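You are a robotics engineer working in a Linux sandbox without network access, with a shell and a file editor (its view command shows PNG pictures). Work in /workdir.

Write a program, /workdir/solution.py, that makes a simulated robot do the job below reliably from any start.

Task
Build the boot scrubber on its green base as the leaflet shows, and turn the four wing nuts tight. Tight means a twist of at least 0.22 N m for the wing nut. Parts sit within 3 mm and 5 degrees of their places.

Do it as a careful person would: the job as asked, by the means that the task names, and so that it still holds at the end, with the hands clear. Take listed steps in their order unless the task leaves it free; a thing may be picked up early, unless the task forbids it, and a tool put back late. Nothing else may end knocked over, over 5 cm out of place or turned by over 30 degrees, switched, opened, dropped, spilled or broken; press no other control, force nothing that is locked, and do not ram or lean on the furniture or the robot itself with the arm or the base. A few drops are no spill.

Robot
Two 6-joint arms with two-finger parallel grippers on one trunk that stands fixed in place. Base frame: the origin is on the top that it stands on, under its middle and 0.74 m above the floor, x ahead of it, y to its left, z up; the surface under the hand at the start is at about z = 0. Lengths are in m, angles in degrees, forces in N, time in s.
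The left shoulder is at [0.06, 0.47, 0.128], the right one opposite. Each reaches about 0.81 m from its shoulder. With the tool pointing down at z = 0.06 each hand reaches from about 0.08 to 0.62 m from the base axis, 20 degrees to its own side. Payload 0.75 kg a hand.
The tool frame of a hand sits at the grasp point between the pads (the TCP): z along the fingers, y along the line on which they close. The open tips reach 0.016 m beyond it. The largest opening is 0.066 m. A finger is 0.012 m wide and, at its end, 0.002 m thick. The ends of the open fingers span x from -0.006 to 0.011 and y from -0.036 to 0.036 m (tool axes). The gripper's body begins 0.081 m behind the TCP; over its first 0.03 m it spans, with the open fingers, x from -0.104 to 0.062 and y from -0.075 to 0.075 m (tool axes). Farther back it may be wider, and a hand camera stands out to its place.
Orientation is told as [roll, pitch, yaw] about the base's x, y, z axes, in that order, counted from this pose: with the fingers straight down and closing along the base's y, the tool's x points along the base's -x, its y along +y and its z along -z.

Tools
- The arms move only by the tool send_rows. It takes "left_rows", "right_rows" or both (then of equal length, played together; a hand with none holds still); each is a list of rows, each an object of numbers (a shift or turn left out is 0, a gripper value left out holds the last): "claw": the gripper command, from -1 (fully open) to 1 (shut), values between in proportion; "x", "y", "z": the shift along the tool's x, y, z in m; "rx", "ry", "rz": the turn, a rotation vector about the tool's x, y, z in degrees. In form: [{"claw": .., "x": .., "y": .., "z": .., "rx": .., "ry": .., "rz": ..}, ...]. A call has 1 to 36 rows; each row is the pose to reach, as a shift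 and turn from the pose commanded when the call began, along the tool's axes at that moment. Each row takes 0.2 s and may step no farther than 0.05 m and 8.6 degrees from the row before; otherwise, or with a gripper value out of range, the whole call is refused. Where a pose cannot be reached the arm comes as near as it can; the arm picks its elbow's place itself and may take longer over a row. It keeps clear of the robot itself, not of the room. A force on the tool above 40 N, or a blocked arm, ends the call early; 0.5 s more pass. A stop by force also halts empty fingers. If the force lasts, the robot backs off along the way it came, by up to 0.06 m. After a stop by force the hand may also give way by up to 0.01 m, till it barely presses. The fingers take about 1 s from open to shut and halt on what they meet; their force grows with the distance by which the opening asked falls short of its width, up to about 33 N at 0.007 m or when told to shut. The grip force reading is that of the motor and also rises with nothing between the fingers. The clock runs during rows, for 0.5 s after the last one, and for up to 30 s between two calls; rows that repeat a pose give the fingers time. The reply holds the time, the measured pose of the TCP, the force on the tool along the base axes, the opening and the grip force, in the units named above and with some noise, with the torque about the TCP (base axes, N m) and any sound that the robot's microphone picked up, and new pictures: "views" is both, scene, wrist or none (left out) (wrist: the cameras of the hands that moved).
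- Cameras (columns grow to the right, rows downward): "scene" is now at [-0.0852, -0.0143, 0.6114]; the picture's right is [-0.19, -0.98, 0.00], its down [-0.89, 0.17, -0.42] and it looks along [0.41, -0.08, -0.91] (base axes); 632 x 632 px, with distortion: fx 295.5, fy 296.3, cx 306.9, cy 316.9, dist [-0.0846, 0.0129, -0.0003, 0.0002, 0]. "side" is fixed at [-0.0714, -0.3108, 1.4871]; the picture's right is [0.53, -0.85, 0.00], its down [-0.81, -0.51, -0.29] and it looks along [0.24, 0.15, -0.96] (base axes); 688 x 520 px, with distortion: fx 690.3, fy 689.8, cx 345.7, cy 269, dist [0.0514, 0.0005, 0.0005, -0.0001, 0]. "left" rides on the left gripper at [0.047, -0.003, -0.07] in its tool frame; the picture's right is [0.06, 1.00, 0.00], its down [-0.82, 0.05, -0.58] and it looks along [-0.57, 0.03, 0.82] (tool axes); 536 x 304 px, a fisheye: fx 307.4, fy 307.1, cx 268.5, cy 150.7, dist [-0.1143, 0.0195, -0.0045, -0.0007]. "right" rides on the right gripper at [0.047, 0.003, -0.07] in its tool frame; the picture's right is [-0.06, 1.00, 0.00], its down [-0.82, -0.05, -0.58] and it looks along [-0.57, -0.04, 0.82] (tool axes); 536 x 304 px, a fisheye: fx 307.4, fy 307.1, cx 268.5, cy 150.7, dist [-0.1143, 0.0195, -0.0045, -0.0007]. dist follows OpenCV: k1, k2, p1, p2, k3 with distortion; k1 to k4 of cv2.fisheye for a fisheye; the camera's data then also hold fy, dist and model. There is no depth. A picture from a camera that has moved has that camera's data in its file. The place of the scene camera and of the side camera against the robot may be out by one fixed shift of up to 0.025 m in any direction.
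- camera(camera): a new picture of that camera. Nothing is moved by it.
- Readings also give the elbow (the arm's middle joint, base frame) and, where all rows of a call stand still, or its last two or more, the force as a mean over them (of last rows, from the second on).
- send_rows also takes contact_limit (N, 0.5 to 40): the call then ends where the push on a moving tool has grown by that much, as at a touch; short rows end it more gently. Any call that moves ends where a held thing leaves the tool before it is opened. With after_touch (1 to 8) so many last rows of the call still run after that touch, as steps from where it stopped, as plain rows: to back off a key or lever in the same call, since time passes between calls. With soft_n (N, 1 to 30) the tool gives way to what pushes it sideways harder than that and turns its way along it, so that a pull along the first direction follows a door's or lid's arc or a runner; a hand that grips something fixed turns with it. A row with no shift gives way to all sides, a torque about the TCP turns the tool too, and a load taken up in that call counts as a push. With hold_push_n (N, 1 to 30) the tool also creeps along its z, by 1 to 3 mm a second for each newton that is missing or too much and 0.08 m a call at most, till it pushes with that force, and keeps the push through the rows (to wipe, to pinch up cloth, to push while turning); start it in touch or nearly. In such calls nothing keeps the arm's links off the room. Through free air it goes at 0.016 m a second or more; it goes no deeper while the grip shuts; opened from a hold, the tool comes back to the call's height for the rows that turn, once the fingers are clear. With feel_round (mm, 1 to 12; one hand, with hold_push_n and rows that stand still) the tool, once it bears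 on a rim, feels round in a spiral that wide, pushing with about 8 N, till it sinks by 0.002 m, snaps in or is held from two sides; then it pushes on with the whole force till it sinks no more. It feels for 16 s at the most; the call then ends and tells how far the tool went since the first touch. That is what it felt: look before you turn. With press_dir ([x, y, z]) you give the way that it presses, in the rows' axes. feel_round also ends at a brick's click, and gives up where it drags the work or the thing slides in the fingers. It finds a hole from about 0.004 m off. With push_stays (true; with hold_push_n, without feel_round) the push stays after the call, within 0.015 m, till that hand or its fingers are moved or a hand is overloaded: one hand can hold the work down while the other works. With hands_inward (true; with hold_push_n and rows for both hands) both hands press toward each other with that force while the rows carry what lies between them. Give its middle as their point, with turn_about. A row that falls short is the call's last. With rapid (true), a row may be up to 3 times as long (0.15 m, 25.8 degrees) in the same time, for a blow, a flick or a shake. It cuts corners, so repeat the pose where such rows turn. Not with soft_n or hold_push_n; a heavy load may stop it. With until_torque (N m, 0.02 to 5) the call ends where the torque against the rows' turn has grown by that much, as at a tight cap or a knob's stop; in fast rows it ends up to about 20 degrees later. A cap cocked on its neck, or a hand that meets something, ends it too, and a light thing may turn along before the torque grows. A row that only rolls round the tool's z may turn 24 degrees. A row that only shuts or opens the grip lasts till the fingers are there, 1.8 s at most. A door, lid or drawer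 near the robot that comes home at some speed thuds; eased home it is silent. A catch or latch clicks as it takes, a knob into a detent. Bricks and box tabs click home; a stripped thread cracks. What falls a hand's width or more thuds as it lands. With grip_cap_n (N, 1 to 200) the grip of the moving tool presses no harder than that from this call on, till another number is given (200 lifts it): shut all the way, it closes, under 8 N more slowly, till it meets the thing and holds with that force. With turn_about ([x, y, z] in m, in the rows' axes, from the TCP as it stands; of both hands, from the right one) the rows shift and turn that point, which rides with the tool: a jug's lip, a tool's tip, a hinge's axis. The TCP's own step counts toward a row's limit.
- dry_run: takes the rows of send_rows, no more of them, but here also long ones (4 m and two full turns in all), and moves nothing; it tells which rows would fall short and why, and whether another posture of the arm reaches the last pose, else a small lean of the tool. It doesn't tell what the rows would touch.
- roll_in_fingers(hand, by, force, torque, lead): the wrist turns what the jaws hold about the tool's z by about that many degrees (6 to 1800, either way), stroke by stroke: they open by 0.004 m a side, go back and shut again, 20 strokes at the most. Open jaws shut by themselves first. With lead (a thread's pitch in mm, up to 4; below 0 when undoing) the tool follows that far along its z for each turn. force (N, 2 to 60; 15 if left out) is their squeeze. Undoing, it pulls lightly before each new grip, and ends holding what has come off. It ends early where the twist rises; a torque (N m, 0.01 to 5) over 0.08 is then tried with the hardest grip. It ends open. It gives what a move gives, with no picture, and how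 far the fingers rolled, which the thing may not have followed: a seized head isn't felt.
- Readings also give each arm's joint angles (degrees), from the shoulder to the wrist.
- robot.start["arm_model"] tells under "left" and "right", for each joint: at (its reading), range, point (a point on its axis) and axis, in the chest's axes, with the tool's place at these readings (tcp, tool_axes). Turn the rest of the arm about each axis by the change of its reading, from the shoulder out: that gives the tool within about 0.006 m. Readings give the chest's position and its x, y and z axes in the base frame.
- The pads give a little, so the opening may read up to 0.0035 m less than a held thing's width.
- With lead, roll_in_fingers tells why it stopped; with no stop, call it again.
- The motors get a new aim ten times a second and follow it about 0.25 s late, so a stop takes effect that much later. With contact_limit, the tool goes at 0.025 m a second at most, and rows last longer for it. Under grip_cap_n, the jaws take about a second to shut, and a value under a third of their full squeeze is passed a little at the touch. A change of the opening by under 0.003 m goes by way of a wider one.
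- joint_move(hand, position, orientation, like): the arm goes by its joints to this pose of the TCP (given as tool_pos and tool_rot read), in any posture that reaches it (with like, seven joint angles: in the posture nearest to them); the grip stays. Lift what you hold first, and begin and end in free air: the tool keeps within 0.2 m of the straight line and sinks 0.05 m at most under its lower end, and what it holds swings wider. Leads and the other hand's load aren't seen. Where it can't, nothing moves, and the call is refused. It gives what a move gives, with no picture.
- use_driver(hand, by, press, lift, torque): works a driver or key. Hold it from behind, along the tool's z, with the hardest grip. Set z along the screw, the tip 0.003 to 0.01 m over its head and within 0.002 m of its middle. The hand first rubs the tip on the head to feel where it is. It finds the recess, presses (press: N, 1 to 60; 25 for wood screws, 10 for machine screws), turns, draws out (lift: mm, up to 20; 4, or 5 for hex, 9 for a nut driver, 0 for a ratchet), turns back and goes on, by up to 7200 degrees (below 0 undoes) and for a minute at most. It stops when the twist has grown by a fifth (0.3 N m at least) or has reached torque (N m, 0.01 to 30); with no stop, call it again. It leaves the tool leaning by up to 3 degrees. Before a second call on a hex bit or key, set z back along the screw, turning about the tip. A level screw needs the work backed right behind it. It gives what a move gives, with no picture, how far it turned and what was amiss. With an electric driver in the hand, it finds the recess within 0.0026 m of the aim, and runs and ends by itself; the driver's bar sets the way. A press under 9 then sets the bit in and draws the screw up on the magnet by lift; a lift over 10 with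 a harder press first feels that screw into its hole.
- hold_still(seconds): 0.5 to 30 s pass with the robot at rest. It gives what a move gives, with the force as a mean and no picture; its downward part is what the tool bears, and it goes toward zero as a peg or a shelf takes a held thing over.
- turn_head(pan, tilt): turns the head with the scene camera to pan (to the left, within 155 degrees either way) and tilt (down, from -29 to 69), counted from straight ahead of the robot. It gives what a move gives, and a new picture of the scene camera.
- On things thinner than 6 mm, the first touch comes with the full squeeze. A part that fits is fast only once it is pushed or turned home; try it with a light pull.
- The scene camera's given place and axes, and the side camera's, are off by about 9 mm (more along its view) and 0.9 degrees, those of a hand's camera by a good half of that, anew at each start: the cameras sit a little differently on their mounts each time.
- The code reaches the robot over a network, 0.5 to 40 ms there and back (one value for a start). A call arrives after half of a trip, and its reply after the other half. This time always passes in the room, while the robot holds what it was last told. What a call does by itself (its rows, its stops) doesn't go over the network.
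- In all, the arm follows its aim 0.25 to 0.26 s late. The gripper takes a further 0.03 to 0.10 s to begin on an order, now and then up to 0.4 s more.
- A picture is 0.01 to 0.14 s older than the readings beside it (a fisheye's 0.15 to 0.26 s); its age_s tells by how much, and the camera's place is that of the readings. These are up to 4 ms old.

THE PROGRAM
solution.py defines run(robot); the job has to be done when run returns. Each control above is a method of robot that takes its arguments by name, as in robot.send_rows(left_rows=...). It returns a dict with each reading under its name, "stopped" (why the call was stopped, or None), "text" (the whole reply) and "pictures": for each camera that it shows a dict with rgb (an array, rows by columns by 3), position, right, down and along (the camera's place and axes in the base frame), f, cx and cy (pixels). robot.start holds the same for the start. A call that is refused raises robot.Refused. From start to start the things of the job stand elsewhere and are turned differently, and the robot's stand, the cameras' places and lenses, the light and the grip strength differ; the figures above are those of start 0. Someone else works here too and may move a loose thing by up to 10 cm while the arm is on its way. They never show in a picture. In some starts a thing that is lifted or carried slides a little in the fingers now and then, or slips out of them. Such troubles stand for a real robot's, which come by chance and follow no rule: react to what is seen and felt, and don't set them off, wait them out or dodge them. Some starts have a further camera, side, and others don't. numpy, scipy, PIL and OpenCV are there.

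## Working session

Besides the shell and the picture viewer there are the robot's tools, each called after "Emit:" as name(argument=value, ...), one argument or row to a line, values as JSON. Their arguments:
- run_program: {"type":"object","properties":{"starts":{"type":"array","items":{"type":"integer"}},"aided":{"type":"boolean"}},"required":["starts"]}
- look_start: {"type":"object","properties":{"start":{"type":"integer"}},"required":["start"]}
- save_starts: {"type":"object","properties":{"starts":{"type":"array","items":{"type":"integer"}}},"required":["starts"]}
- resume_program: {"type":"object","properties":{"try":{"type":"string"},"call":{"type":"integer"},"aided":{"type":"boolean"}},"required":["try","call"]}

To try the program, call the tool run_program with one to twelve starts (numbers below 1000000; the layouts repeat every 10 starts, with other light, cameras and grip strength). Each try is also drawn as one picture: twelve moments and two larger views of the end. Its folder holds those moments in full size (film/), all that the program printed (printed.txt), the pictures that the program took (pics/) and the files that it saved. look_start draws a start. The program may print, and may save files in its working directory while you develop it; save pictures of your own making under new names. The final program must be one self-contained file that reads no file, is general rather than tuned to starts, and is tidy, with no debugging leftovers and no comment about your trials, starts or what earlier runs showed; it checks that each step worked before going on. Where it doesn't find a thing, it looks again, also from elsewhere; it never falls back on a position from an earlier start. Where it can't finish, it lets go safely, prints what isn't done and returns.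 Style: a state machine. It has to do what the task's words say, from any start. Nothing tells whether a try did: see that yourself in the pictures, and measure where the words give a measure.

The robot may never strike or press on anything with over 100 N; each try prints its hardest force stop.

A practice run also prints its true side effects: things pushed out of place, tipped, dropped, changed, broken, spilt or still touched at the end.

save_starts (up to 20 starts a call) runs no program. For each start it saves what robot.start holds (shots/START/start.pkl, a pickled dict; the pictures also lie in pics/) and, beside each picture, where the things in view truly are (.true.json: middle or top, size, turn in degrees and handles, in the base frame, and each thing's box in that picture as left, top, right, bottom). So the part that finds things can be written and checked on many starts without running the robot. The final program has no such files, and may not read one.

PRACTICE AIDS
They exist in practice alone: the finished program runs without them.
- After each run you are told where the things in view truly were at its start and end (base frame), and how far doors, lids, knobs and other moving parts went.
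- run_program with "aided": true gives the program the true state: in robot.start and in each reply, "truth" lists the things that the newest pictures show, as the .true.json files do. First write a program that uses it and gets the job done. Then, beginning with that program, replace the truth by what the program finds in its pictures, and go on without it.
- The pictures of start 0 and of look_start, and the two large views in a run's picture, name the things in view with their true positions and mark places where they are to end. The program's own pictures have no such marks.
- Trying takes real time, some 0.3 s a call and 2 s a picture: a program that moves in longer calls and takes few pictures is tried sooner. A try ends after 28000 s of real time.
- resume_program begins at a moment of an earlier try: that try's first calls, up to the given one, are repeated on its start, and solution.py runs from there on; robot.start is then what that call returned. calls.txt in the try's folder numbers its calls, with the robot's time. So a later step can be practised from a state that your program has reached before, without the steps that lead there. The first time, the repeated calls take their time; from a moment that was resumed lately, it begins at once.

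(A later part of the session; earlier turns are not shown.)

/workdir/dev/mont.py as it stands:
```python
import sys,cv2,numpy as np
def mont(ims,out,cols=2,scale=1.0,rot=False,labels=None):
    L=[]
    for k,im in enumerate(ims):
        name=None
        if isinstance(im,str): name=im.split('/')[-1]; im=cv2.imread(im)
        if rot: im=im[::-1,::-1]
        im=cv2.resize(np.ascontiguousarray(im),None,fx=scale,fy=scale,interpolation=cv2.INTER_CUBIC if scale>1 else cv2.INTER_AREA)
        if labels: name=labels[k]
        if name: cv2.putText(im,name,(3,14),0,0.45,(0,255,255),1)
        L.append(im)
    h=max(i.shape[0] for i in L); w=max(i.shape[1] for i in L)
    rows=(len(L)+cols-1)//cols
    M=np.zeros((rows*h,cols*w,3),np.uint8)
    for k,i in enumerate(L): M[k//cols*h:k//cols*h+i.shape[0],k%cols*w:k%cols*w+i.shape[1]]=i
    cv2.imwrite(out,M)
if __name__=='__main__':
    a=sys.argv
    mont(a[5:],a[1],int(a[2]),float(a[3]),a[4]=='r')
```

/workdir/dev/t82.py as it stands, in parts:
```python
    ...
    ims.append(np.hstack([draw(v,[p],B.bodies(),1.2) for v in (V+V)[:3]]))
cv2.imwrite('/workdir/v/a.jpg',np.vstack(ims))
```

```bash
cd /workdir/dev; ls ../runs/033_start102/pics | grep png | sort -n | awk -F_ '$1>=999' | tr '\n' ' '; echo; echo; ls ../runs/033_start96/pics | grep png | sort -n | awk -F_ '$1>=800' | tr '\n' ' '; echo; cat lib.py
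```

```text
999_scene.png 1002_right.png 1004_right.png 1015_right.png 1016_left.png 1019_right.png 1020_left.png 1024_right.png 1025_left.png 1109_right.png 1110_left.png 1115_scene.png 1117_right.png 1119_right.png 1132_scene.png 1135_left.png 1137_left.png 1143_right.png 1145_right.png 1148_scene.png 1149_scene.png 1150_scene.png 1153_right.png 1156_right.png 1175_left.png 1177_left.png 1182_scene.png 1183_scene.png 1184_scene.png 1185_scene.png 1188_left.png 1191_left.png 1198_scene.png 1201_scene.png 1202_scene.png 1203_scene.png 1206_left.png 1208_left.png 1215_scene.png 1218_scene.png 1219_scene.png 1220_scene.png 1223_left.png 1233_scene.png 1234_scene.png 1235_scene.png 1238_left.png 1240_left.png 1251_left.png 1252_right.png 1255_left.png 1256_right.png 1262_left.png 1263_right.png 1374_left.png 1375_right.png 1381_scene.png 1385_scene.png 1386_scene.png 1387_scene.png 1390_left.png 1393_left.png 1407_left.png 1409_left.png 1414_scene.png 1415_scene.png 1416_scene.png 1417_scene.png 1420_left.png 1422_left.png 1426_scene.png 1427_scene.png 1428_scene.png 1429_scene.png 1432_right.png 1437_left.png 1440_left.png 1445_right.png 1450_left.png 1452_left.png 1458_scene.png 1462_scene.png 1463_scene.png 1464_scene.png 1466_left.png 1468_left.png 1472_scene.png 1475_scene.png 1476_scene.png 1477_scene.png 1480_left.png 1483_left.png 1488_scene.png 1491_scene.png 1492_scene.png 1493_scene.png 1496_left.png 1498_left.png 1502_scene.png 1503_scene.png 1504_scene.png 1505_scene.png 1508_left.png 1511_left.png 1514_scene.png 1515_scene.png 1516_scene.png 1517_scene.png 1520_left.png 1522_left.png 1526_scene.png 1527_scene.png 1528_scene.png 1529_scene.png 1533_left.png 1535_left.png 

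838_right.png 839_left.png 844_scene.png 847_right.png 849_right.png 866_left.png 868_left.png 880_left.png 881_right.png 884_left.png 885_right.png 889_left.png 890_right.png 984_left.png 985_right.png 991_scene.png 994_right.png 996_right.png 1013_left.png 1015_left.png 1031_left.png 1032_right.png 1035_left.png 1036_right.png 1042_left.png 1043_right.png 1128_left.png 1129_right.png 1136_scene.png 1141_scene.png 1142_scene.png 1143_scene.png 1146_scene.png 1147_scene.png 1148_scene.png 1151_left.png 1153_left.png 1157_right.png 1160_left.png 1163_left.png 1165_right.png 1167_right.png 1172_right.png 1175_right.png 1179_right.png 1181_right.png 1183_right.png 1185_right.png 1188_right.png 1193_scene.png 1195_right.png 1197_right.png 1199_scene.png 1200_scene.png 1201_scene.png 1204_right.png 1208_scene.png 1211_right.png 1213_right.png 1215_scene.png 1216_scene.png 1217_scene.png 1219_right.png 1223_scene.png 1226_right.png 1228_right.png 1230_scene.png 1231_scene.png 1232_scene.png 1234_left.png 1236_left.png 1238_left.png 1240_left.png 1243_left.png 1245_left.png 1247_left.png 1253_right.png 1255_left.png 1257_left.png 1259_right.png 1262_right.png 1264_right.png 1266_left.png 1270_left.png 1276_left.png 1278_left.png 1281_left.png 1286_left.png 1289_left.png 1291_left.png 1296_left.png 1299_left.png 1301_left.png 1303_right.png 1307_right.png 1309_right.png 1312_right.png 1314_right.png 1316_right.png 1320_scene.png 1323_scene.png 1324_scene.png 1325_scene.png 1329_scene.png 1330_scene.png 1331_scene.png 1334_right.png 1337_right.png 1339_right.png 1343_left.png 1345_left.png 1349_right.png 1352_left.png 1355_left.png 1357_right.png 1360_right.png 1365_right.png 1368_right.png 1372_right.png 1374_right.png 1376_right.png 1378_right.png 1383_right.png 1388_scene.png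 1391_right.png 1393_right.png 1396_scene.png 1397_scene.png 1398_scene.png 1400_right.png 1403_scene.png 1405_right.png 1408_right.png 1410_scene.png 1411_scene.png 1412_scene.png 1414_right.png 1417_scene.png 1419_right.png 1421_right.png 1423_scene.png 1424_scene.png 1425_scene.png 1427_right.png 1431_scene.png 1433_right.png 1435_right.png 1437_scene.png 1438_scene.png 1439_scene.png 1441_left.png 1443_left.png 1445_left.png 1447_left.png 1450_left.png 1452_left.png 1454_left.png 1457_right.png 1459_right.png 1462_right.png 1479_left.png 1481_left.png 1492_left.png 1493_right.png 1496_left.png 1497_right.png 1502_left.png 1503_right.png 1597_left.png 1598_right.png 
import glob,pickle,os,sys,json,time
SRC=os.environ.get('SRC','/workdir/src')
def source(upto='z'):
    return ''.join(open(f).read() for f in sorted(glob.glob(SRC+'/[a-z]_*.py')) if os.path.basename(f)[0]<=upto)
for _f in sorted(glob.glob(SRC+'/[a-z]_*.py')): exec(compile(open(_f).read(),_f,'exec'))
np.set_printoptions(precision=3,suppress=True,linewidth=170)
from mont import mont
def draw(view,bodies,scene,scale=2,reach=2,crop=None,gamma=1.0):
    im=np.clip((view.rgb[...,::-1]/255)**gamma*255,0,255).astype(np.uint8)
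    im=cv2.resize(im,None,fx=scale,fy=scale,interpolation=cv2.INTER_CUBIC)
    for b in bodies:
        e=Edges(view,b,scene)
        if not len(e.points): continue
        off,tr=e.search(reach)
        for p,o,t in zip(e.pixels,off,tr):
            c=(0,255,0) if t>0.25 and abs(o)<0.5 else (0,255,255) if t>0.25 and abs(o)<1 else (0,0,255) if t>0.25 else (255,0,255)
            q=(p+0.5)*scale-0.5
            cv2.circle(im,(int(q[0]*8),int(q[1]*8)),8,c,-1,cv2.LINE_AA,3)
    if crop is not None:
        x0,y0,x1,y1=[max(0,int(c*scale)) for c in crop]; im=im[y0:y1,x0:x1]
    return im
R0=np.diag([-1.,1,-1])
def tool(r,side): return pose(r[side+'_tool_pos'],Rotation.from_euler('xyz',r[side+'_tool_rot'],degrees=True).as_matrix()@R0)
PAL=np.array([(200,200,200),(0,160,0),(60,140,220),(0,0,0),(0,0,255),(0,255,255),(80,80,80),(255,0,255),(255,255,255),(255,120,0),(255,120,0),(255,120,0)],np.uint8)
def pics_of(run):
    """my call counter -> picture file"""
    d='/workdir/runs/'+run; files=sorted((f for f in glob.glob(d+'/pics/*.png') if not os.path.basename(f).startswith('000')),key=lambda f:int(os.path.basename(f).split('_')[0]))
    calls=[int(l.split()[0]) for l in open(d+'/calls.txt') if l.split()[-1] in('camera','turn_head')]
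    return dict(zip(calls,files)),len(calls),len(files)
def load_pic(f):
    p=json.load(open(f[:-4]+'.json')); p['rgb']=cv2.imread(f)[...,::-1]; return p
```

```bash
cd /workdir/dev; cat > t90.py <<'E'
import cv2,numpy as np,sys,glob
run=sys.argv[1]; ims=[]
for n in sys.argv[2:]:
    f=glob.glob('/workdir/runs/%s/pics/%s_*.png'%(run,n))[0]; im=cv2.imread(f)
    im=cv2.resize(im,(536,304)) if im.shape[0]!=304 else im
    cv2.putText(im,f.split('/')[-1][:-4],(5,20),0,0.7,(0,255,255),2); ims.append(im)
while len(ims)%3: ims.append(ims[0]*0)
cv2.imwrite('/workdir/v/a.jpg',np.vstack([np.hstack(ims[i:i+3]) for i in range(0,len(ims),3)]),[1,92])
E
python3 t90.py 033_start102 1175 1177 1188 1191 1206 1208 1238 1240 1390 1393 1407 1409 1466 1468 1480
```

```text
(no output)
```

View /workdir/v/a.jpg

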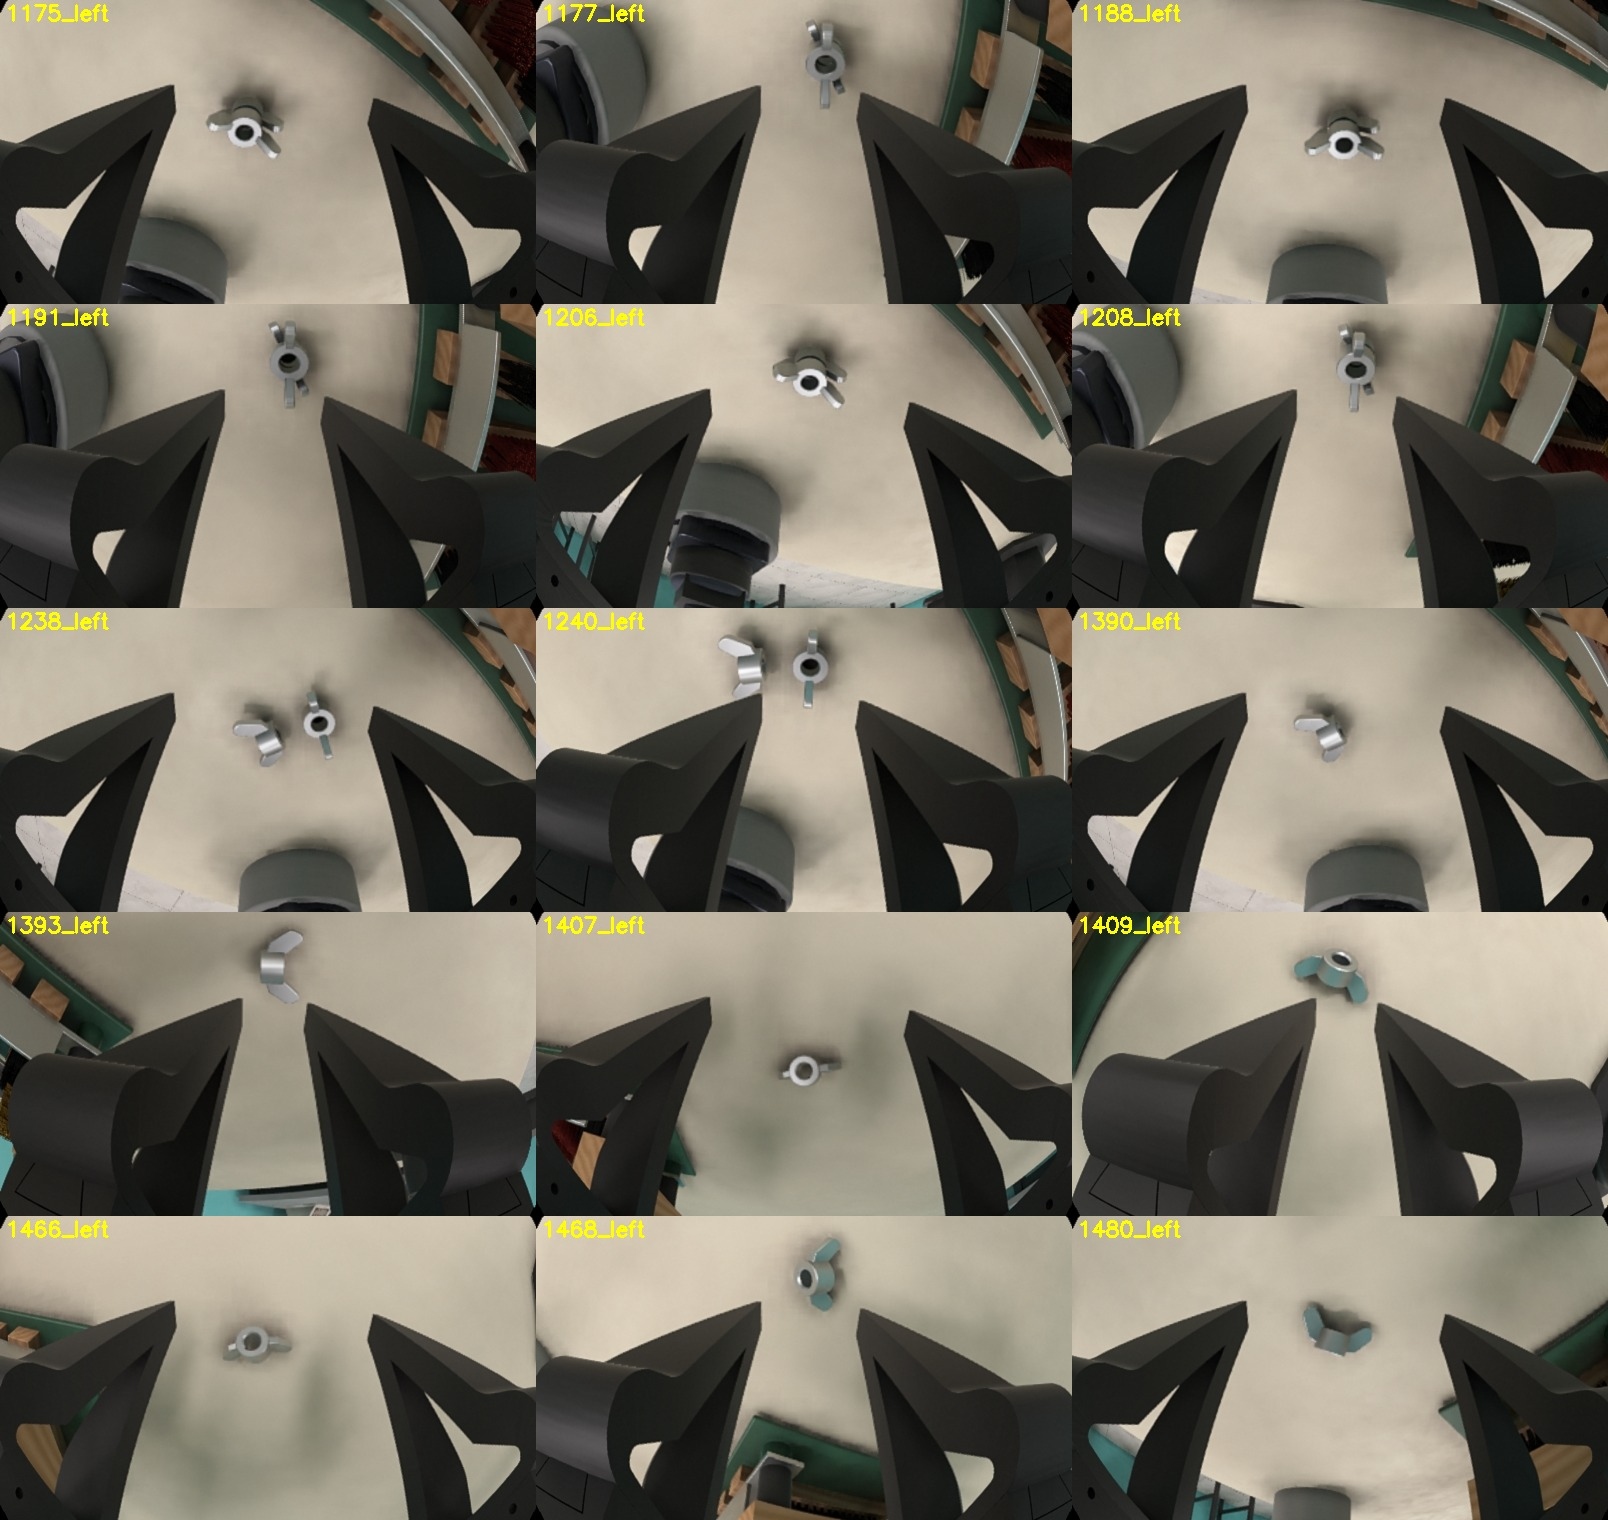

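```bash
cd /workdir/dev; python3 t90.py 033_start102 1117 1119 1132 1135 1137 1143 1145 1153 1156; cp ../v/a.jpg ../v/b.jpg;  python3 t90.py 033_start96 1151 1153 1157 1160 1163 1165 1167 1172 1175 1179 1181 1183 1195 1197 1211 1213 1226 1228
```

```text
(no output)
```

View /workdir/v/b.jpg

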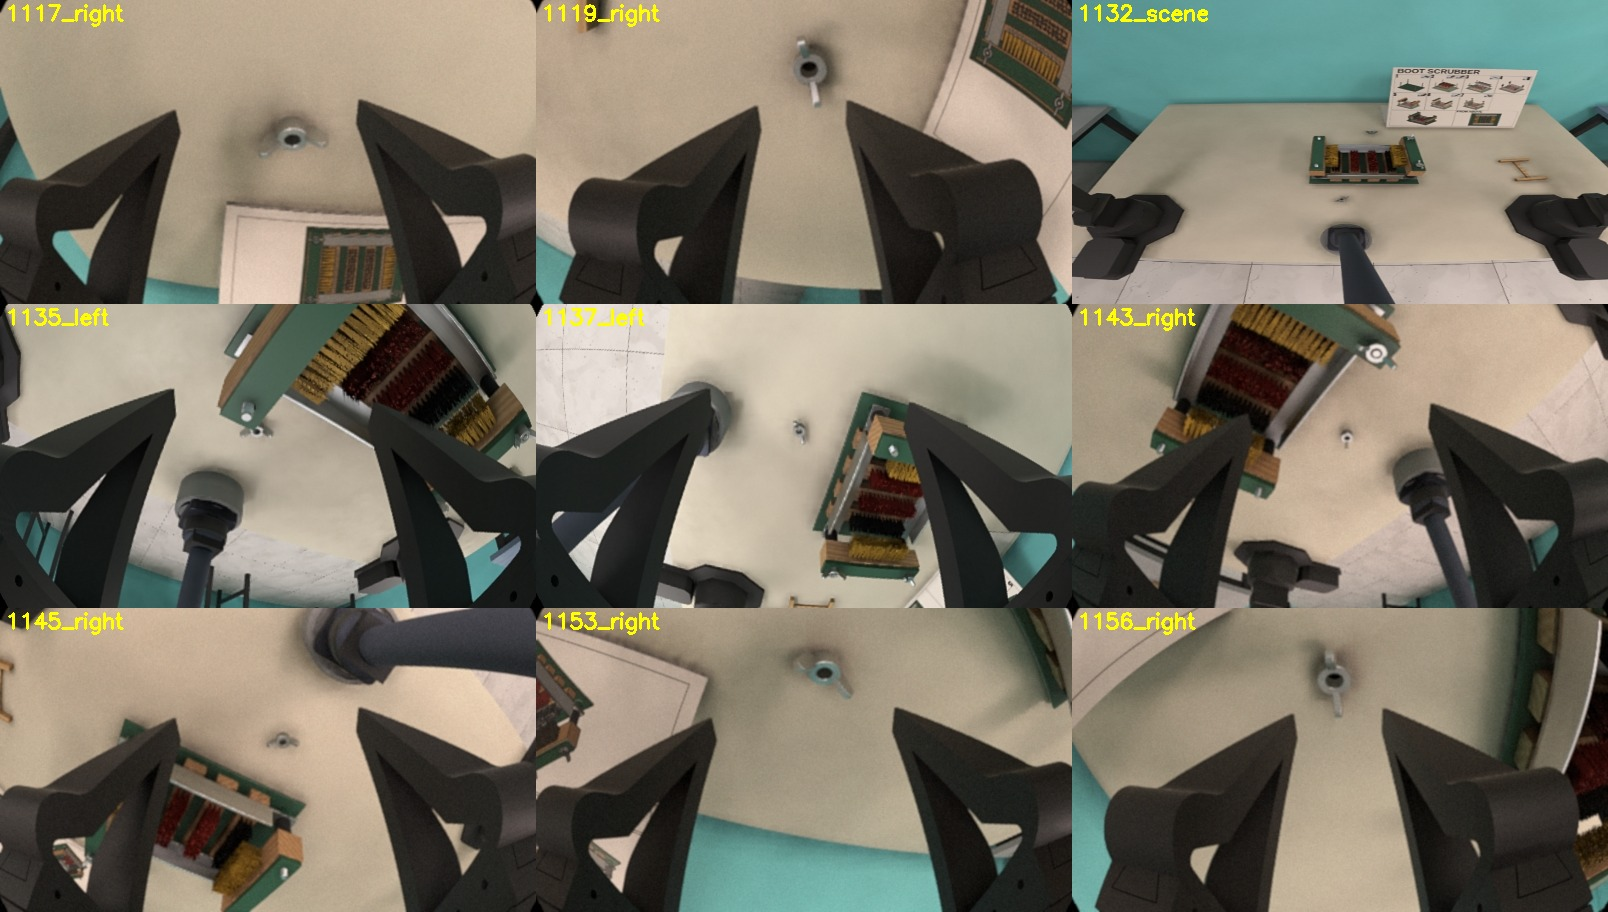

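View /workdir/v/a.jpg

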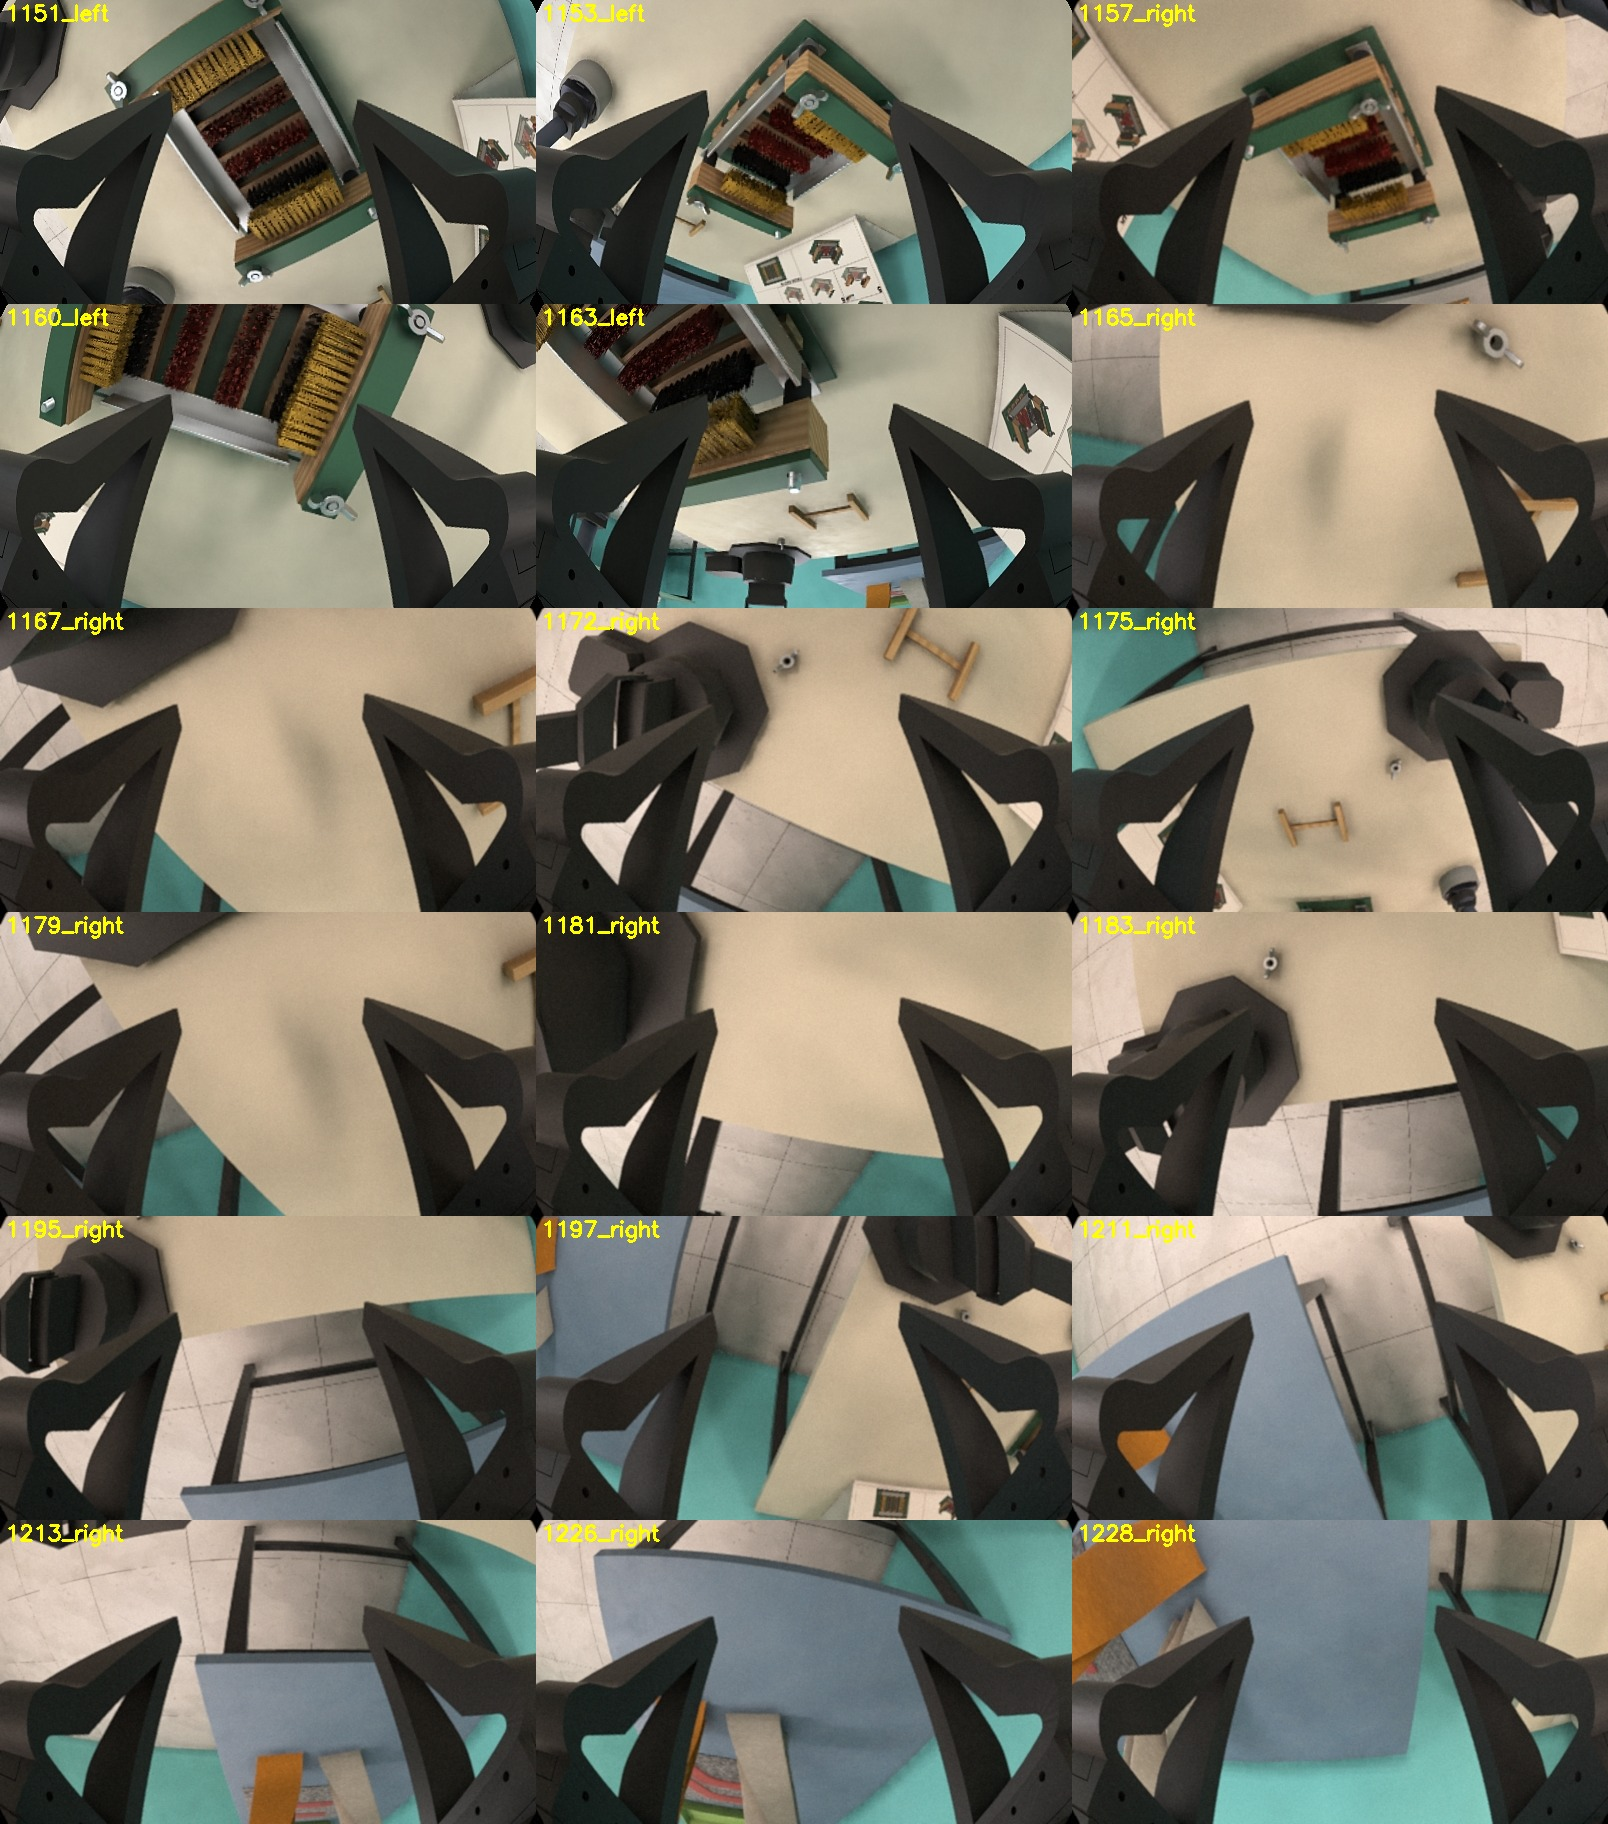

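```bash
cd /workdir; cat src/k_plan.py; cat src/h_kinds.py
```

```text
# ---------------------------------------------------------------- choosing the next move

FIRST_TWIST, LAST_TWIST = -140 * DEG, 150 * DEG


class Move:
    """One arm takes a part with a grip to a target pose: a seat on the base, or a spot on the table."""

    def __init__(self, arm, part, grip, target, seat=None, clearing=None, pull=None, entry=None, opening=None):
        """`clearing` is a part that this one lies in the way of. With a `pull` it is only slid that way.

        `entry` and `opening` tell how the fingers come to the part, where that differs from the grip."""
        self.arm, self.part, self.grip, self.target, self.seat = arm, part, grip, target, seat
        self.clearing, self.pull, self.engaged = clearing, pull, False
        self.entry, self.opening = grip.tool if entry is None else entry, opening or grip.opening


class Planner:
    def __init__(self, cell):
        self.cell, self.bench = cell, cell.bench
        self.failed_grips = []

    def hand_room(self, arm, crowd, tools, opening):
        """The least room that the hand has at the poses; below zero if one is out of reach."""
        palms = np.array([backed_off(tool, 0.1)[:3, 3] for tool in tools]) - SHOULDERS[arm.side]
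        if not all(map(arm.reaches, tools)) or ((norm(palms[:, :2]) < 0.175) & (palms[:, 2] < 0.03)).any():
            return -1.0
        return min(crowd.clearance(arm.bodies(joints_for(arm.side, tool), opening)[3:], 8 * MM) for tool in tools)

    def taking_room(self, arm, crowd, tool, opening):
        if any(norm(gap(tool, failed) * (1, 1, 1, 0.1, 0.1, 0.1)) < 0.012 for failed in self.failed_grips):
            return -1.0
        return self.hand_room(arm, crowd, [tool, backed_off(tool)], opening)

    def can_take(self, arm, crowd, frame, grip):
        return self.taking_room(arm, crowd, frame @ grip.tool, grip.opening) > 2.5 * MM

    def hover_height(self, kind, target):
        """How far over its seat a part is brought before it is lowered."""
        return max(kind.peg, 0.05) + 0.014 + FEET - target[2, 3]

    def seatings(self, arm, part, grip, crowd):
        """Where the arm can best set a part held with the grip: (cost, seat, target), or None."""
        kind, found = part.kind, []
        strays = Crowd([other for other in self.bench.strays() if other is not part])
        for seat, spin in itertools.product(self.bench.free_seats(kind), kind.turns):
            target = self.bench.seat_frame(kind, seat) @ spin
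            tools = [raised(target @ grip.tool, height) for height in (0, self.hover_height(kind, target))]
            if kind is NUT and arm is self.cell.arms_near(target[:3, 3])[0]:
                tools = needed = [arm.leaned(tool) for tool in tools]
            else:
                needed = [tools[0]] + [rocked(raised(tools[1], 0.005), sign * 3 * DEG) for sign in SIGNS]
            if all(map(arm.reaches, needed)):
                joints = joints_for(arm.side, tools[1])
                stretch = max(0, 45 * DEG - joints[2]) / (10 * DEG)
                twist = joints[5] - arm.offsets[5] - (FIRST_TWIST if kind is NUT else 0)
                found.append((stretch + abs(twist) / (90 * DEG), seat, target, tools))
        for cost, seat, target, tools in sorted(found, key=lambda entry: entry[0]):
            room = self.hand_room(arm, crowd, tools, grip.width + 4 * MM)
            way = [Body(kind.solids, raised(target, height)) for height in np.arange(0, 0.11, 0.02)]
            if room > (3 * MM if kind is SPACER else 0) and strays.clearance(way, 2 * MM) > MM:
                return cost, seat, target
        return None

    def widest_release(self, arm, grip):
        """How far the fingers can open where they are, and on their way up."""
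        crowd, tools = Crowd(self.cell.obstacles(arm)), [arm.tool, raised(arm.tool, 0.03)]
        openings = grip.width + np.array([14, 9, 4]) * MM
        return next((opening for opening in openings
                     if crowd.clearance([body for tool in tools for body in finger_bodies(tool, opening)]) > 1.5 * MM),
                    openings[-1])

    def direct_grips(self, kind):
        return [grip for grip in kind.grips if grip.tilt <= (0 if kind is NUT else 17 * DEG)]

    def direct(self, parts, arms):
        """The best move that takes one of the parts straight to a seat, or None."""
        best = (np.inf, None)
        for part, arm in itertools.product(parts, arms):
            crowd = Crowd(self.cell.obstacles(arm, part))
            for grip in self.direct_grips(part.kind) if part.upright else ():
                tool = part.frame @ grip.tool
                if grip.cost >= best[0] or not arm.reaches(tool):
                    continue
                cost = grip.cost + abs(joints_for(arm.side, tool)[5]) / (150 * DEG)
                if cost < best[0] and self.can_take(arm, crowd, part.frame, grip):
                    seating = self.seatings(arm, part, grip, crowd)
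                    if seating and cost + seating[0] < best[0]:
                        best = cost + seating[0], Move(arm, part, grip, seating[2], seating[1])
        return best[1]

    def spot_for(self, arm, part, grip, onward=True, away_from=None):
        """A pose on the table where the arm can put the part, and from where it can go on to a seat."""
        crowds = {each: Crowd(self.cell.obstacles(each, part)) for each in self.cell.arms}
        things = Crowd(self.bench.bodies(part) + ROOM + [each.bodies()[0] for each in self.cell.arms])
        takers = [(each, hold) for each in self.cell.arms for hold in self.direct_grips(part.kind)[:12]
                  if onward and self.seatings(each, part, hold, crowds[each])]
        spots, room = self.bench.free_spots()
        stretch = [norm(spots - SHOULDERS[each.side]) for each in {arm, *(each for each, _ in takers[:1])}]
        cost = np.maximum(np.max(stretch, 0), 0.42) + 0.2 * norm(spots - part.frame[:3, 3]) - np.minimum(room, 0.08)
        if away_from is not None:
            cost += norm(spots - away_from.frame[:3, 3]) < 0.2
        lean, tool = grip.lean, grip.lean @ grip.tool
        for spot in spots[np.argsort(cost)[:250 if grip in part.kind.rescues else 70]]:
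            frames = [flat_pose(*spot, yaw) for yaw in np.arange(0, 360, 22.5) * DEG]
            frames = [frame for frame in frames if arm.reaches(frame @ tool, 5 * DEG)]
            for frame in sorted(frames, key=lambda frame: abs(joints_for(arm.side, frame @ tool)[3:] * (1, 0, 1)).sum()):
                if (things.clearance([Body(part.solids, frame), Body(part.solids, frame @ lean)], 0.02) >= 0.018
                        and self.can_take(arm, crowds[arm], frame @ lean, grip)
                        and (not onward or any(each.reaches(frame @ hold.tool, 9 * DEG)
                                               and self.can_take(each, crowds[each], frame, hold)
                                               for each, hold in takers))):
                    return frame @ lean
        return None

    def relay(self, parts, arms, clearing=None):
        """A move that brings one of the parts to a better place on the table, or None."""
        takes = [(grip.cost + abs(joints_for(arm.side, part.frame @ grip.tool)[5]) / (150 * DEG), arm, part, grip)
                 for part, arm in itertools.product(parts, arms) for grip in part.grips
                 if arm.reaches(part.frame @ grip.tool)]
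        crowds = {(arm, part): Crowd(self.cell.obstacles(arm, part)) for part in parts for arm in arms}
        possible = (take[1:] for take in sorted(takes, key=lambda take: take[0])
                    if self.can_take(take[1], crowds[take[1:3]], take[2].frame, take[3]))
        for arm, part, grip in itertools.islice(possible, 4):
            target = self.spot_for(arm, part, grip, clearing is None, clearing)
            if target is None and (part.astray or not part.upright):
                target = self.spot_for(arm, part, grip, False)
            if target is not None:
                return Move(arm, part, grip, target, clearing=clearing)
        return None

    def clear_way(self, parts, arms):
        """A move that takes away a loose part which keeps the hands from one of the parts, or None."""
        for part, other in itertools.product(parts, self.bench.parts):
            if other is not part and other.seat is None and Crowd([other]).clearance([part], 0.06) < 0.06:
                crowds = {arm: Crowd([body for body in self.cell.obstacles(arm, part) if body is not other])
                          for arm in arms}
                if any(arm.reaches(part.frame @ grip.tool) and self.can_take(arm, crowds[arm], part.frame, grip)
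                       for arm in arms for grip in part.grips):
                    move = self.relay([other], self.cell.arms, part)
                    if move:
                        return move
        return None

    def tightest_entry(self, arm, crowd, part, grip):
        """How the fingers best get at a wedged part: less open, less deep, aside or canted. (room, entry, opening)"""
        itself, along = Crowd([part]), 10 * (len(part.kind.holes) > 1) or 2

        def merit(values):
            *shift, cant, narrowing = values
            entry = grip.tool @ pose(PAD + np.array(shift) * MM, turn(X * cant * DEG)) @ pose(-PAD)
            tool, opening = part.frame @ entry, grip.opening - narrowing * MM
            room = min(self.taking_room(arm, crowd, tool, opening), itself.clearance(finger_bodies(tool, opening)) - MM)
            return min(room, 3 * MM) - 0.02 * MM * np.abs(values).sum(), entry, opening

        best = np.zeros(5)
        choices = ((-along, 0, along), (-2, 0, 2), (-3, 0), (-24, -16, -8, 0, 8, 16, 24), (0, 3, 6))
        for axis in (3, 4, 2, 0, 1, 3, 4):
            best = max((np.where(np.arange(5) == axis, value, best) for value in choices[axis]),
                       key=lambda values: merit(values)[0])
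        return merit(best)

    def squeeze_in(self, parts, arms):
        """A move that takes a wedged part, with hardly any room for the fingers, to a free place; or None."""
        takes = []
        for part, arm in itertools.product(parts, arms):
            crowd = Crowd(self.cell.obstacles(arm, part))
            rooms = {grip: self.taking_room(arm, crowd, part.frame @ grip.tool, grip.opening) for grip in part.grips}
            takes += [(*self.tightest_entry(arm, crowd, part, grip), arm, part, grip)
                      for grip in sorted(rooms, key=rooms.get)[-14:] if rooms[grip] > -1]
        for room, entry, opening, arm, part, grip in sorted(takes, key=lambda take: -take[0])[:4]:
            target = self.spot_for(arm, part, grip, False) if room > 0 else None
            if target is not None:
                return Move(arm, part, grip, target, entry=entry, opening=opening)
        return None

    def pushing_tool(self, arm, crowd, part, heading, length):
        """A pose behind the part from which the shut fingers can push it along the heading, or None."""
        way, corners = turn(Z * heading) @ X, part.corners()
        rear = corners[corners @ way < (corners @ way).min() + 8 * MM]
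        tip, across = np.r_[rear.mean(0)[:2] - 0.016 * way[:2], rear[:, 2].min() + 2 * MM], np.cross(Z, way)
        for aside, tilt, quarter in itertools.product((0, 0.3, -0.3), (0, 20, 35), range(4)):
            spot = tip + across * aside * np.ptp(rear @ across)
            tool = pointing(spot, heading + quarter * np.pi / 2, tilt * DEG) @ pose(-PAD)
            tools = [raised(tool, 0.04), *between(tool, pose(way * length) @ tool, np.linspace(0, 1, 6))]
            if (Crowd([part]).clearance(finger_bodies(tool, 0)) > 2 * MM
                    and min(self.taking_room(arm, crowd, tool, 0), self.hand_room(arm, crowd, tools, 0)) > 1.5 * MM):
                return tool
        return None

    def shove(self, parts, arms):
        """A move that pushes a part, which the fingers cannot get around, into the open; or None."""
        for length, part, arm in itertools.product((0.04, 0.08, 0.12, 0.16), parts, arms):
            crowd, things = Crowd(self.cell.obstacles(arm, part)), Crowd(self.bench.bodies(part) + ROOM)
            least, long = min(things.clearance([part]), 0) - MM, len(part.kind.holes) > 1
            for heading in yaw_of((part if long else self.bench.base).frame) + np.arange(0, 360, 180 if long else 30) * DEG:
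                way = turn(Z * heading) @ X
                frames = [pose(way * done) @ part.frame for done in np.arange(0.01, length + MM, 0.01)]
                ends = [frames[-1]] + [flattened(frames[-1])] * (length > 0.1)
                if (on_table(frames[-1][:3, 3]) and things.clearance([Body(part.solids, each) for each in frames]) >= least
                        and any(self.can_take(arm, crowd, end, grip) for end in ends for grip in part.grips)):
                    tool = self.pushing_tool(arm, crowd, part, heading, length + 0.01)
                    if tool is not None:
                        return Move(arm, part, part.grips[0], frames[-1], pull=way * (length + 0.01),
                                    entry=inverse(part.frame) @ tool)
        return None

    def drag(self, parts, arms):
        """A move that draws one end of a part, which lies too far away to be gripped, toward a shoulder."""
        for length, part, arm in itertools.product((0.09, 0.06, 0.035), parts, arms):
            if not part.upright or norm(part.frame[:2, 3] - SHOULDERS[arm.side][:2]) < 0.55:
                continue
            crowd, things = Crowd(self.cell.obstacles(arm, part)), Crowd(self.bench.bodies(part) + ROOM)
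            for grip in sorted(part.kind.draws, key=lambda grip: grip.tilt):
                tool = part.frame @ grip.tool
                pull = -unit(tool[:3, 2] * (1, 1, 0)) * length
                end = np.sign(grip.tool[0, 3]) * abs(part.kind.holes).max()
                pivot = pose(carry(part.frame, -0.6 * end * X))
                swing = np.cross(part.frame[:3, 0], pull)[2] / (1.6 * end)
                frames = [pivot @ flat_pose(0, 0, 0, swing * done) @ inverse(pivot) @ part.frame for done in (0.5, 1)]
                if (self.hand_room(arm, crowd, [raised(tool, 0.04), tool, pose(pull) @ tool], 0) > MM
                        and things.clearance([Body(part.solids, frame) for frame in frames], 0.01) > 5 * MM):
                    return Move(arm, part, grip, frames[1], pull=pull)
        return None

    def best_move(self, parts, arms, clearing=None):
        """Parts on or close to the base go first: what is built there would soon be in the hand's way."""
        if clearing is not None:
            return self.relay(parts, arms, clearing)
        close = [part for part in parts if Crowd([self.bench.base]).clearance([part], 0.05) < 0.05]
        fallen, others = [part for part in close if part.astray], [part for part in parts if part not in close]
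        beside = [part for part in fallen if part.corners()[:, 2].min() < 4 * MM]
        ways = ((self.direct, close), (self.relay, close), (self.shove, beside), (self.squeeze_in, fallen),
                (self.shove, fallen), (self.direct, others), (self.relay, others), (self.clear_way, parts),
                (self.drag, parts), (self.squeeze_in, parts), (self.shove, parts))
        return next(filter(None, (way(some, arms) for way, some in ways)), None)


# ---------------------------------------------------------------- the kinds of part and their places

class Grip:
    """A way to hold a part: the middle of the fingertips goes to `point` (mm, in the part's frame).

    With a `roll` the fingers take a fallen part by its top and bottom, or from below. It is then put down
    with a `lean` (about x, then y), as nearly upright as the hand allows, and tips over by itself.
    `spin` turns the whole grip about the part's own axis."""

    def __init__(self, point, width, slack, yaw, tilt, cost=0.0, roll=0, lean=(0, 0), spin=0):
        rolled = turn(X * roll * DEG)
        tip = np.array(point) * MM + rolled @ Z * 5 * MM * abs(np.sin(tilt * DEG))
        self.tool = pose(tip, rolled @ turn(Z * yaw * DEG) @ turn(Y * tilt * DEG) @ DOWN) @ pose(-PAD)
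        self.tool = flat_pose(0, 0, 0, spin * DEG) @ self.tool
        self.width, self.opening = width * MM, (width + 2 * slack) * MM
        self.tilt, self.cost = abs(tilt) * DEG, cost + abs(tilt) / 10
        self.lean = pose(rotation=turn(Y * lean[1] * DEG) @ turn(X * lean[0] * DEG))

    def set_over_table(self, solids):
        """Raises the leaning pose till both part and hand clear the table. A drop adds to the cost."""
        tool = self.lean @ self.tool
        part, *hand = (body.corners()[:, 2].min() for body in
                       (Body(solids, self.lean), Body(PALM, tool), *finger_bodies(tool, self.opening)))
        drop = max(0, part - min(hand) + MM)
        self.lean, self.cost = raised(self.lean, drop - part), self.cost + drop / (2 * MM)


def grips(points, width, slack, yaws=(0, 180), roll=0, cost=0):
    return [Grip(point, width, slack, yaw, tilt, cost + 1.5 * rank ** 0.5, roll, (56 * np.sign(roll) - roll, 0))
            for rank, point in enumerate(points) for yaw in yaws
            for tilt in (0, 8, -8, 16, -16, 26, -26, 36, -36, 45, -45)]


def hooks(xs, near, far, z):
    """Shut fingers that reach over a bare end of a part, from either side, to draw it nearer."""
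    return [Grip((x, y, z), 0, 0, yaw, -tilt)
            for x in xs for y, yaw in ((far + 10, 90), (near - 10, -90)) for tilt in (36, 44, 52)]


class Posture:
    """A way in which a part lies, given over a flat pose at which its pattern is to be seen."""

    def __init__(self, pattern, least_score, turned=(0, 0, 0), shift=(0, 0, 0), level=0, yaws=(0,), flips=(), wobble=0.3):
        """The pattern cannot tell apart turns by `yaws`, nor half turns about the y values in `flips`.

        The part may rock about x by `wobble`."""
        self.pattern, self.least_score, self.level = pattern, least_score, level * MM
        self.rest = pose(np.array(shift) * MM, Rotation.from_euler("zyx", turned[::-1], degrees=True).as_matrix())
        self.twins = [flat_pose(0, 0, 0, yaw * DEG) for yaw in yaws] + [flat_pose(0, 2 * y * MM, 0, np.pi) for y in flips]
        self.wobble, self.fallen = wobble * DEG, any(turned)


class Kind:
    def __init__(self, name, solids, mass, holes, turns, seats, postures, holds, rescues=(), draws=()):
        """`turns` are the yaws that a seat allows; seats are (x, y, z, yaw) on the base.

        `holds` grip the upright part, `rescues` the fallen one, and `draws` hook one that is out of reach."""
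        self.name, self.solids, self.mass, self.postures = name, solids, mass, postures
        self.holes = np.outer(holes, X) * MM
        self.peg = (PIN_TOP if seats[0][2] < PIN_TOP else STUD_TOP) * MM
        self.turns = [flat_pose(0, 0, 0, yaw * DEG) for yaw in turns]
        corners = np.concatenate([solid.corners for solid in solids if solid.material not in (HOLE, RIDGE)])
        flip = pose(Z * corners[:, 2].max(), turn(Y * np.pi))
        self.likenesses = [frame for spin in self.turns for frame in (spin, flip @ spin)
                           if norm(carry(frame, corners)[:, None] - corners).min(1).max() < MM]
        self.seats = [flat_pose(x * MM, y * MM, z * MM, yaw * DEG) for x, y, z, yaw in seats]
        self.grips, self.rescues, self.draws = sorted(holds, key=lambda grip: grip.cost), rescues, draws
        for grip in rescues:
            grip.set_over_table(solids)


def sole_kind(name, colour, y):
    return Kind(name + " sole brush", sole_brush(colour), 0.07, (-68, 68), (0, 180), [(0, a * y, 6, 0) for a in SIGNS],
                [Posture(sole_pattern(colour), 0.4),
                 Posture(fallen_sole_pattern(colour), 0.4, (-90, 0, 0), (0, 0, 14), wobble=4)],
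                grips([(0, 0, 4)] + [(x, 0, 7) for x in (0, 36, -36, 64, -64)], 28, 7),
                grips([(x * a, 3, 8) for x in (60, 74) for a in SIGNS], 16, 7, roll=90)
                + grips([(x, 3, 22.5) for x in (0, 30, -30)], 45, 6, roll=90, cost=6)
                + grips([(x, 0, 12) for x in (0, 36, -36, 64, -64)], 28, 7, roll=180), hooks((-68, 68), -14, 14, 6))


ROUND = range(0, 360, 30)
BLACK_SOLE, RED_SOLE = sole_kind("black", BLACK, 69), sole_kind("red", RED, 23)
BAR = Kind("scraper bar", SCRAPER_BAR, 0.2, (-112, 112), (0,), [(68 * a, 0, 22, -90 * a) for a in SIGNS],
           [Posture(BAR_PATTERN, 0.35, flips=(0, 11.5)),
            Posture(FALLEN_BAR_PATTERN, 0.35, (-90, 0, 0), (0, -13, 13), flips=(0,)),
            Posture(UPTURNED_BAR_PATTERN, 0.35, (129.4, 0, 0), (0, 12.4, 12.6), flips=(0,))],
           grips([(x, 11.5, 14) for x in (0, 40, -40, 72, -72)], 3, 9),
           grips([(x, 2, 2) for x in (0, 40, -40)], 4, 6, roll=90)
           + grips([(x, 0, 10) for x in (0, 40, -40)], 26, 7, roll=180, cost=3)
           + [grip for grip in grips([(108 * a, -1, 2) for a in SIGNS], 4, 6, roll=-90, cost=8) if grip.tilt < 20 * DEG],
           hooks((-110, 110), -9, 9, -1))
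SPACER = Kind("spacer tube", SPACER_TUBE, 0.02, (0,), ROUND, [(x, y, 26, 0) for x, y in STUDS],
              [Posture(SPACER_PATTERN, 0.3),
               Posture(FALLEN_SPACER_PATTERN, 0.3, (0, 90, 0), (-17.5, 0, 10.9), yaws=range(0, 180, 30))],
              grips([(0, 0, 16)], 21.8, 8, ROUND),
              [Grip((3, 0, z), 21.8, 8, 90 - 90 * a, -a * tilt, 0, flip, (flip, max(tilt - 58, 0)))
               for z, flip in ((17, 0), (18, 180)) for a in SIGNS for tilt in (45, 58, 68, 76)]
              + [Grip((0, 4, 17.5), 35, 6, yaw, tilt, 14, 90, (0, 90), -90)
                 for yaw in (0, 180) for tilt in range(-30, 31, 15)])
SIDE = Kind("side brush", SIDE_BRUSH, 0.16, (-68, 68), (0,), [(0, 112 * a, 61, 90 + 90 * a) for a in SIGNS],
            [Posture(SIDE_PATTERN, 0.45), Posture(FALLEN_SIDE_PATTERN, 0.45, (90, 0, 0), (0, 20, 17))],
            grips([(64 * a, 0, z) for z in (18, 30) for a in SIGNS], 34, 7),
            grips([(66 * a, -5, 20) for a in SIGNS], 40, 7, roll=-90)
            + grips([(x, 5, 20) for x in (0, 40, -40)], 40, 7, roll=90), hooks((-70, 70), -17, 17, 30))
STRIP = Kind("cover strip", COVER_STRIP, 0.04, (-68, 68), (0, 180), [(0, 112 * a, 101, 0) for a in SIGNS],
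             [Posture(STRIP_PATTERN, 0.55, level=level) for level in (0, RACK_TOP)],
             grips([(x, 0, 1.5) for x in (0, 24, -24, 56, -56)], 28, 6),
             grips([(x, 2, 4) for x in (0, 40, -40)], 8, 7, roll=90), hooks((-68, 68), -14, 14, 0))
NUT = Kind("wing nut", WING_NUT, 0.02, (0,), ROUND, [(x, y, 109, 0) for x, y in STUDS],
           [Posture(NUT_PATTERN, 0.45, yaws=range(0, 180, 30)),
            *(Posture(NUT_PATTERN, 0.35, (-90, 0, roll), (0, -7, 8.4), yaws=ROUND, wobble=3) for roll in (-22, 22)),
            Posture(NUT_PATTERN, 0.35, (180, 0, 0), (0, 0, 19), yaws=range(0, 180, 30))],
           grips([(0, 0, 3)], 17.5, 7)
           + [grip for grip in grips([(0, 0, 3)], 17.5, 9, (30, -30, 150, 210), cost=3) if grip.tilt],
           grips([(0, 3, 6)], 12, 4, roll=90) + [Grip((0, 0, 11), 17.5, 7, yaw, tilt, 0, 180, (180, -2 * tilt * a))
                                                 for yaw, a in ((0, 1), (180, -1)) for tilt in (-42, 42)])
STEPS = ((RED_SOLE, BLACK_SOLE), (BAR,), (SPACER,), (SIDE,), (STRIP,), (NUT,))
SEARCH_ORDER = (SIDE, RED_SOLE, BLACK_SOLE, STRIP, BAR, SPACER, NUT)


class Part(Body):
    """A part that is `astray` has fallen, and may lie in any way on or against other things.

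    It is `confirmed` where a hunt has found it at the place at which it was last believed to be."""

    def __init__(self, kind, frame):
        super().__init__(kind.solids, frame)
        self.kind, self.seat, self.astray, self.confirmed = kind, None, False, False

    @property
    def upright(self):
        return self.frame[2, 2] > 0.9

    @property
    def grips(self):
        if self.astray:
            return [*self.kind.grips, *self.kind.rescues]
        return self.kind.grips if self.upright else self.kind.rescues

    def come_to_rest(self, frame):
        """Takes on a measured pose; of those that look alike, the one nearest to a known posture."""
        ups = np.array([posture.rest[2, :3] for posture in self.kind.postures])
        self.frame = max((frame @ likeness for likeness in self.kind.likenesses), key=lambda each: (ups @ each[2, :3]).max())

    def is_among(self, parts, radius):
        return any(part.kind is self.kind and norm(part.frame[:2, 3] - self.frame[:2, 3]) < radius for part in parts)
```

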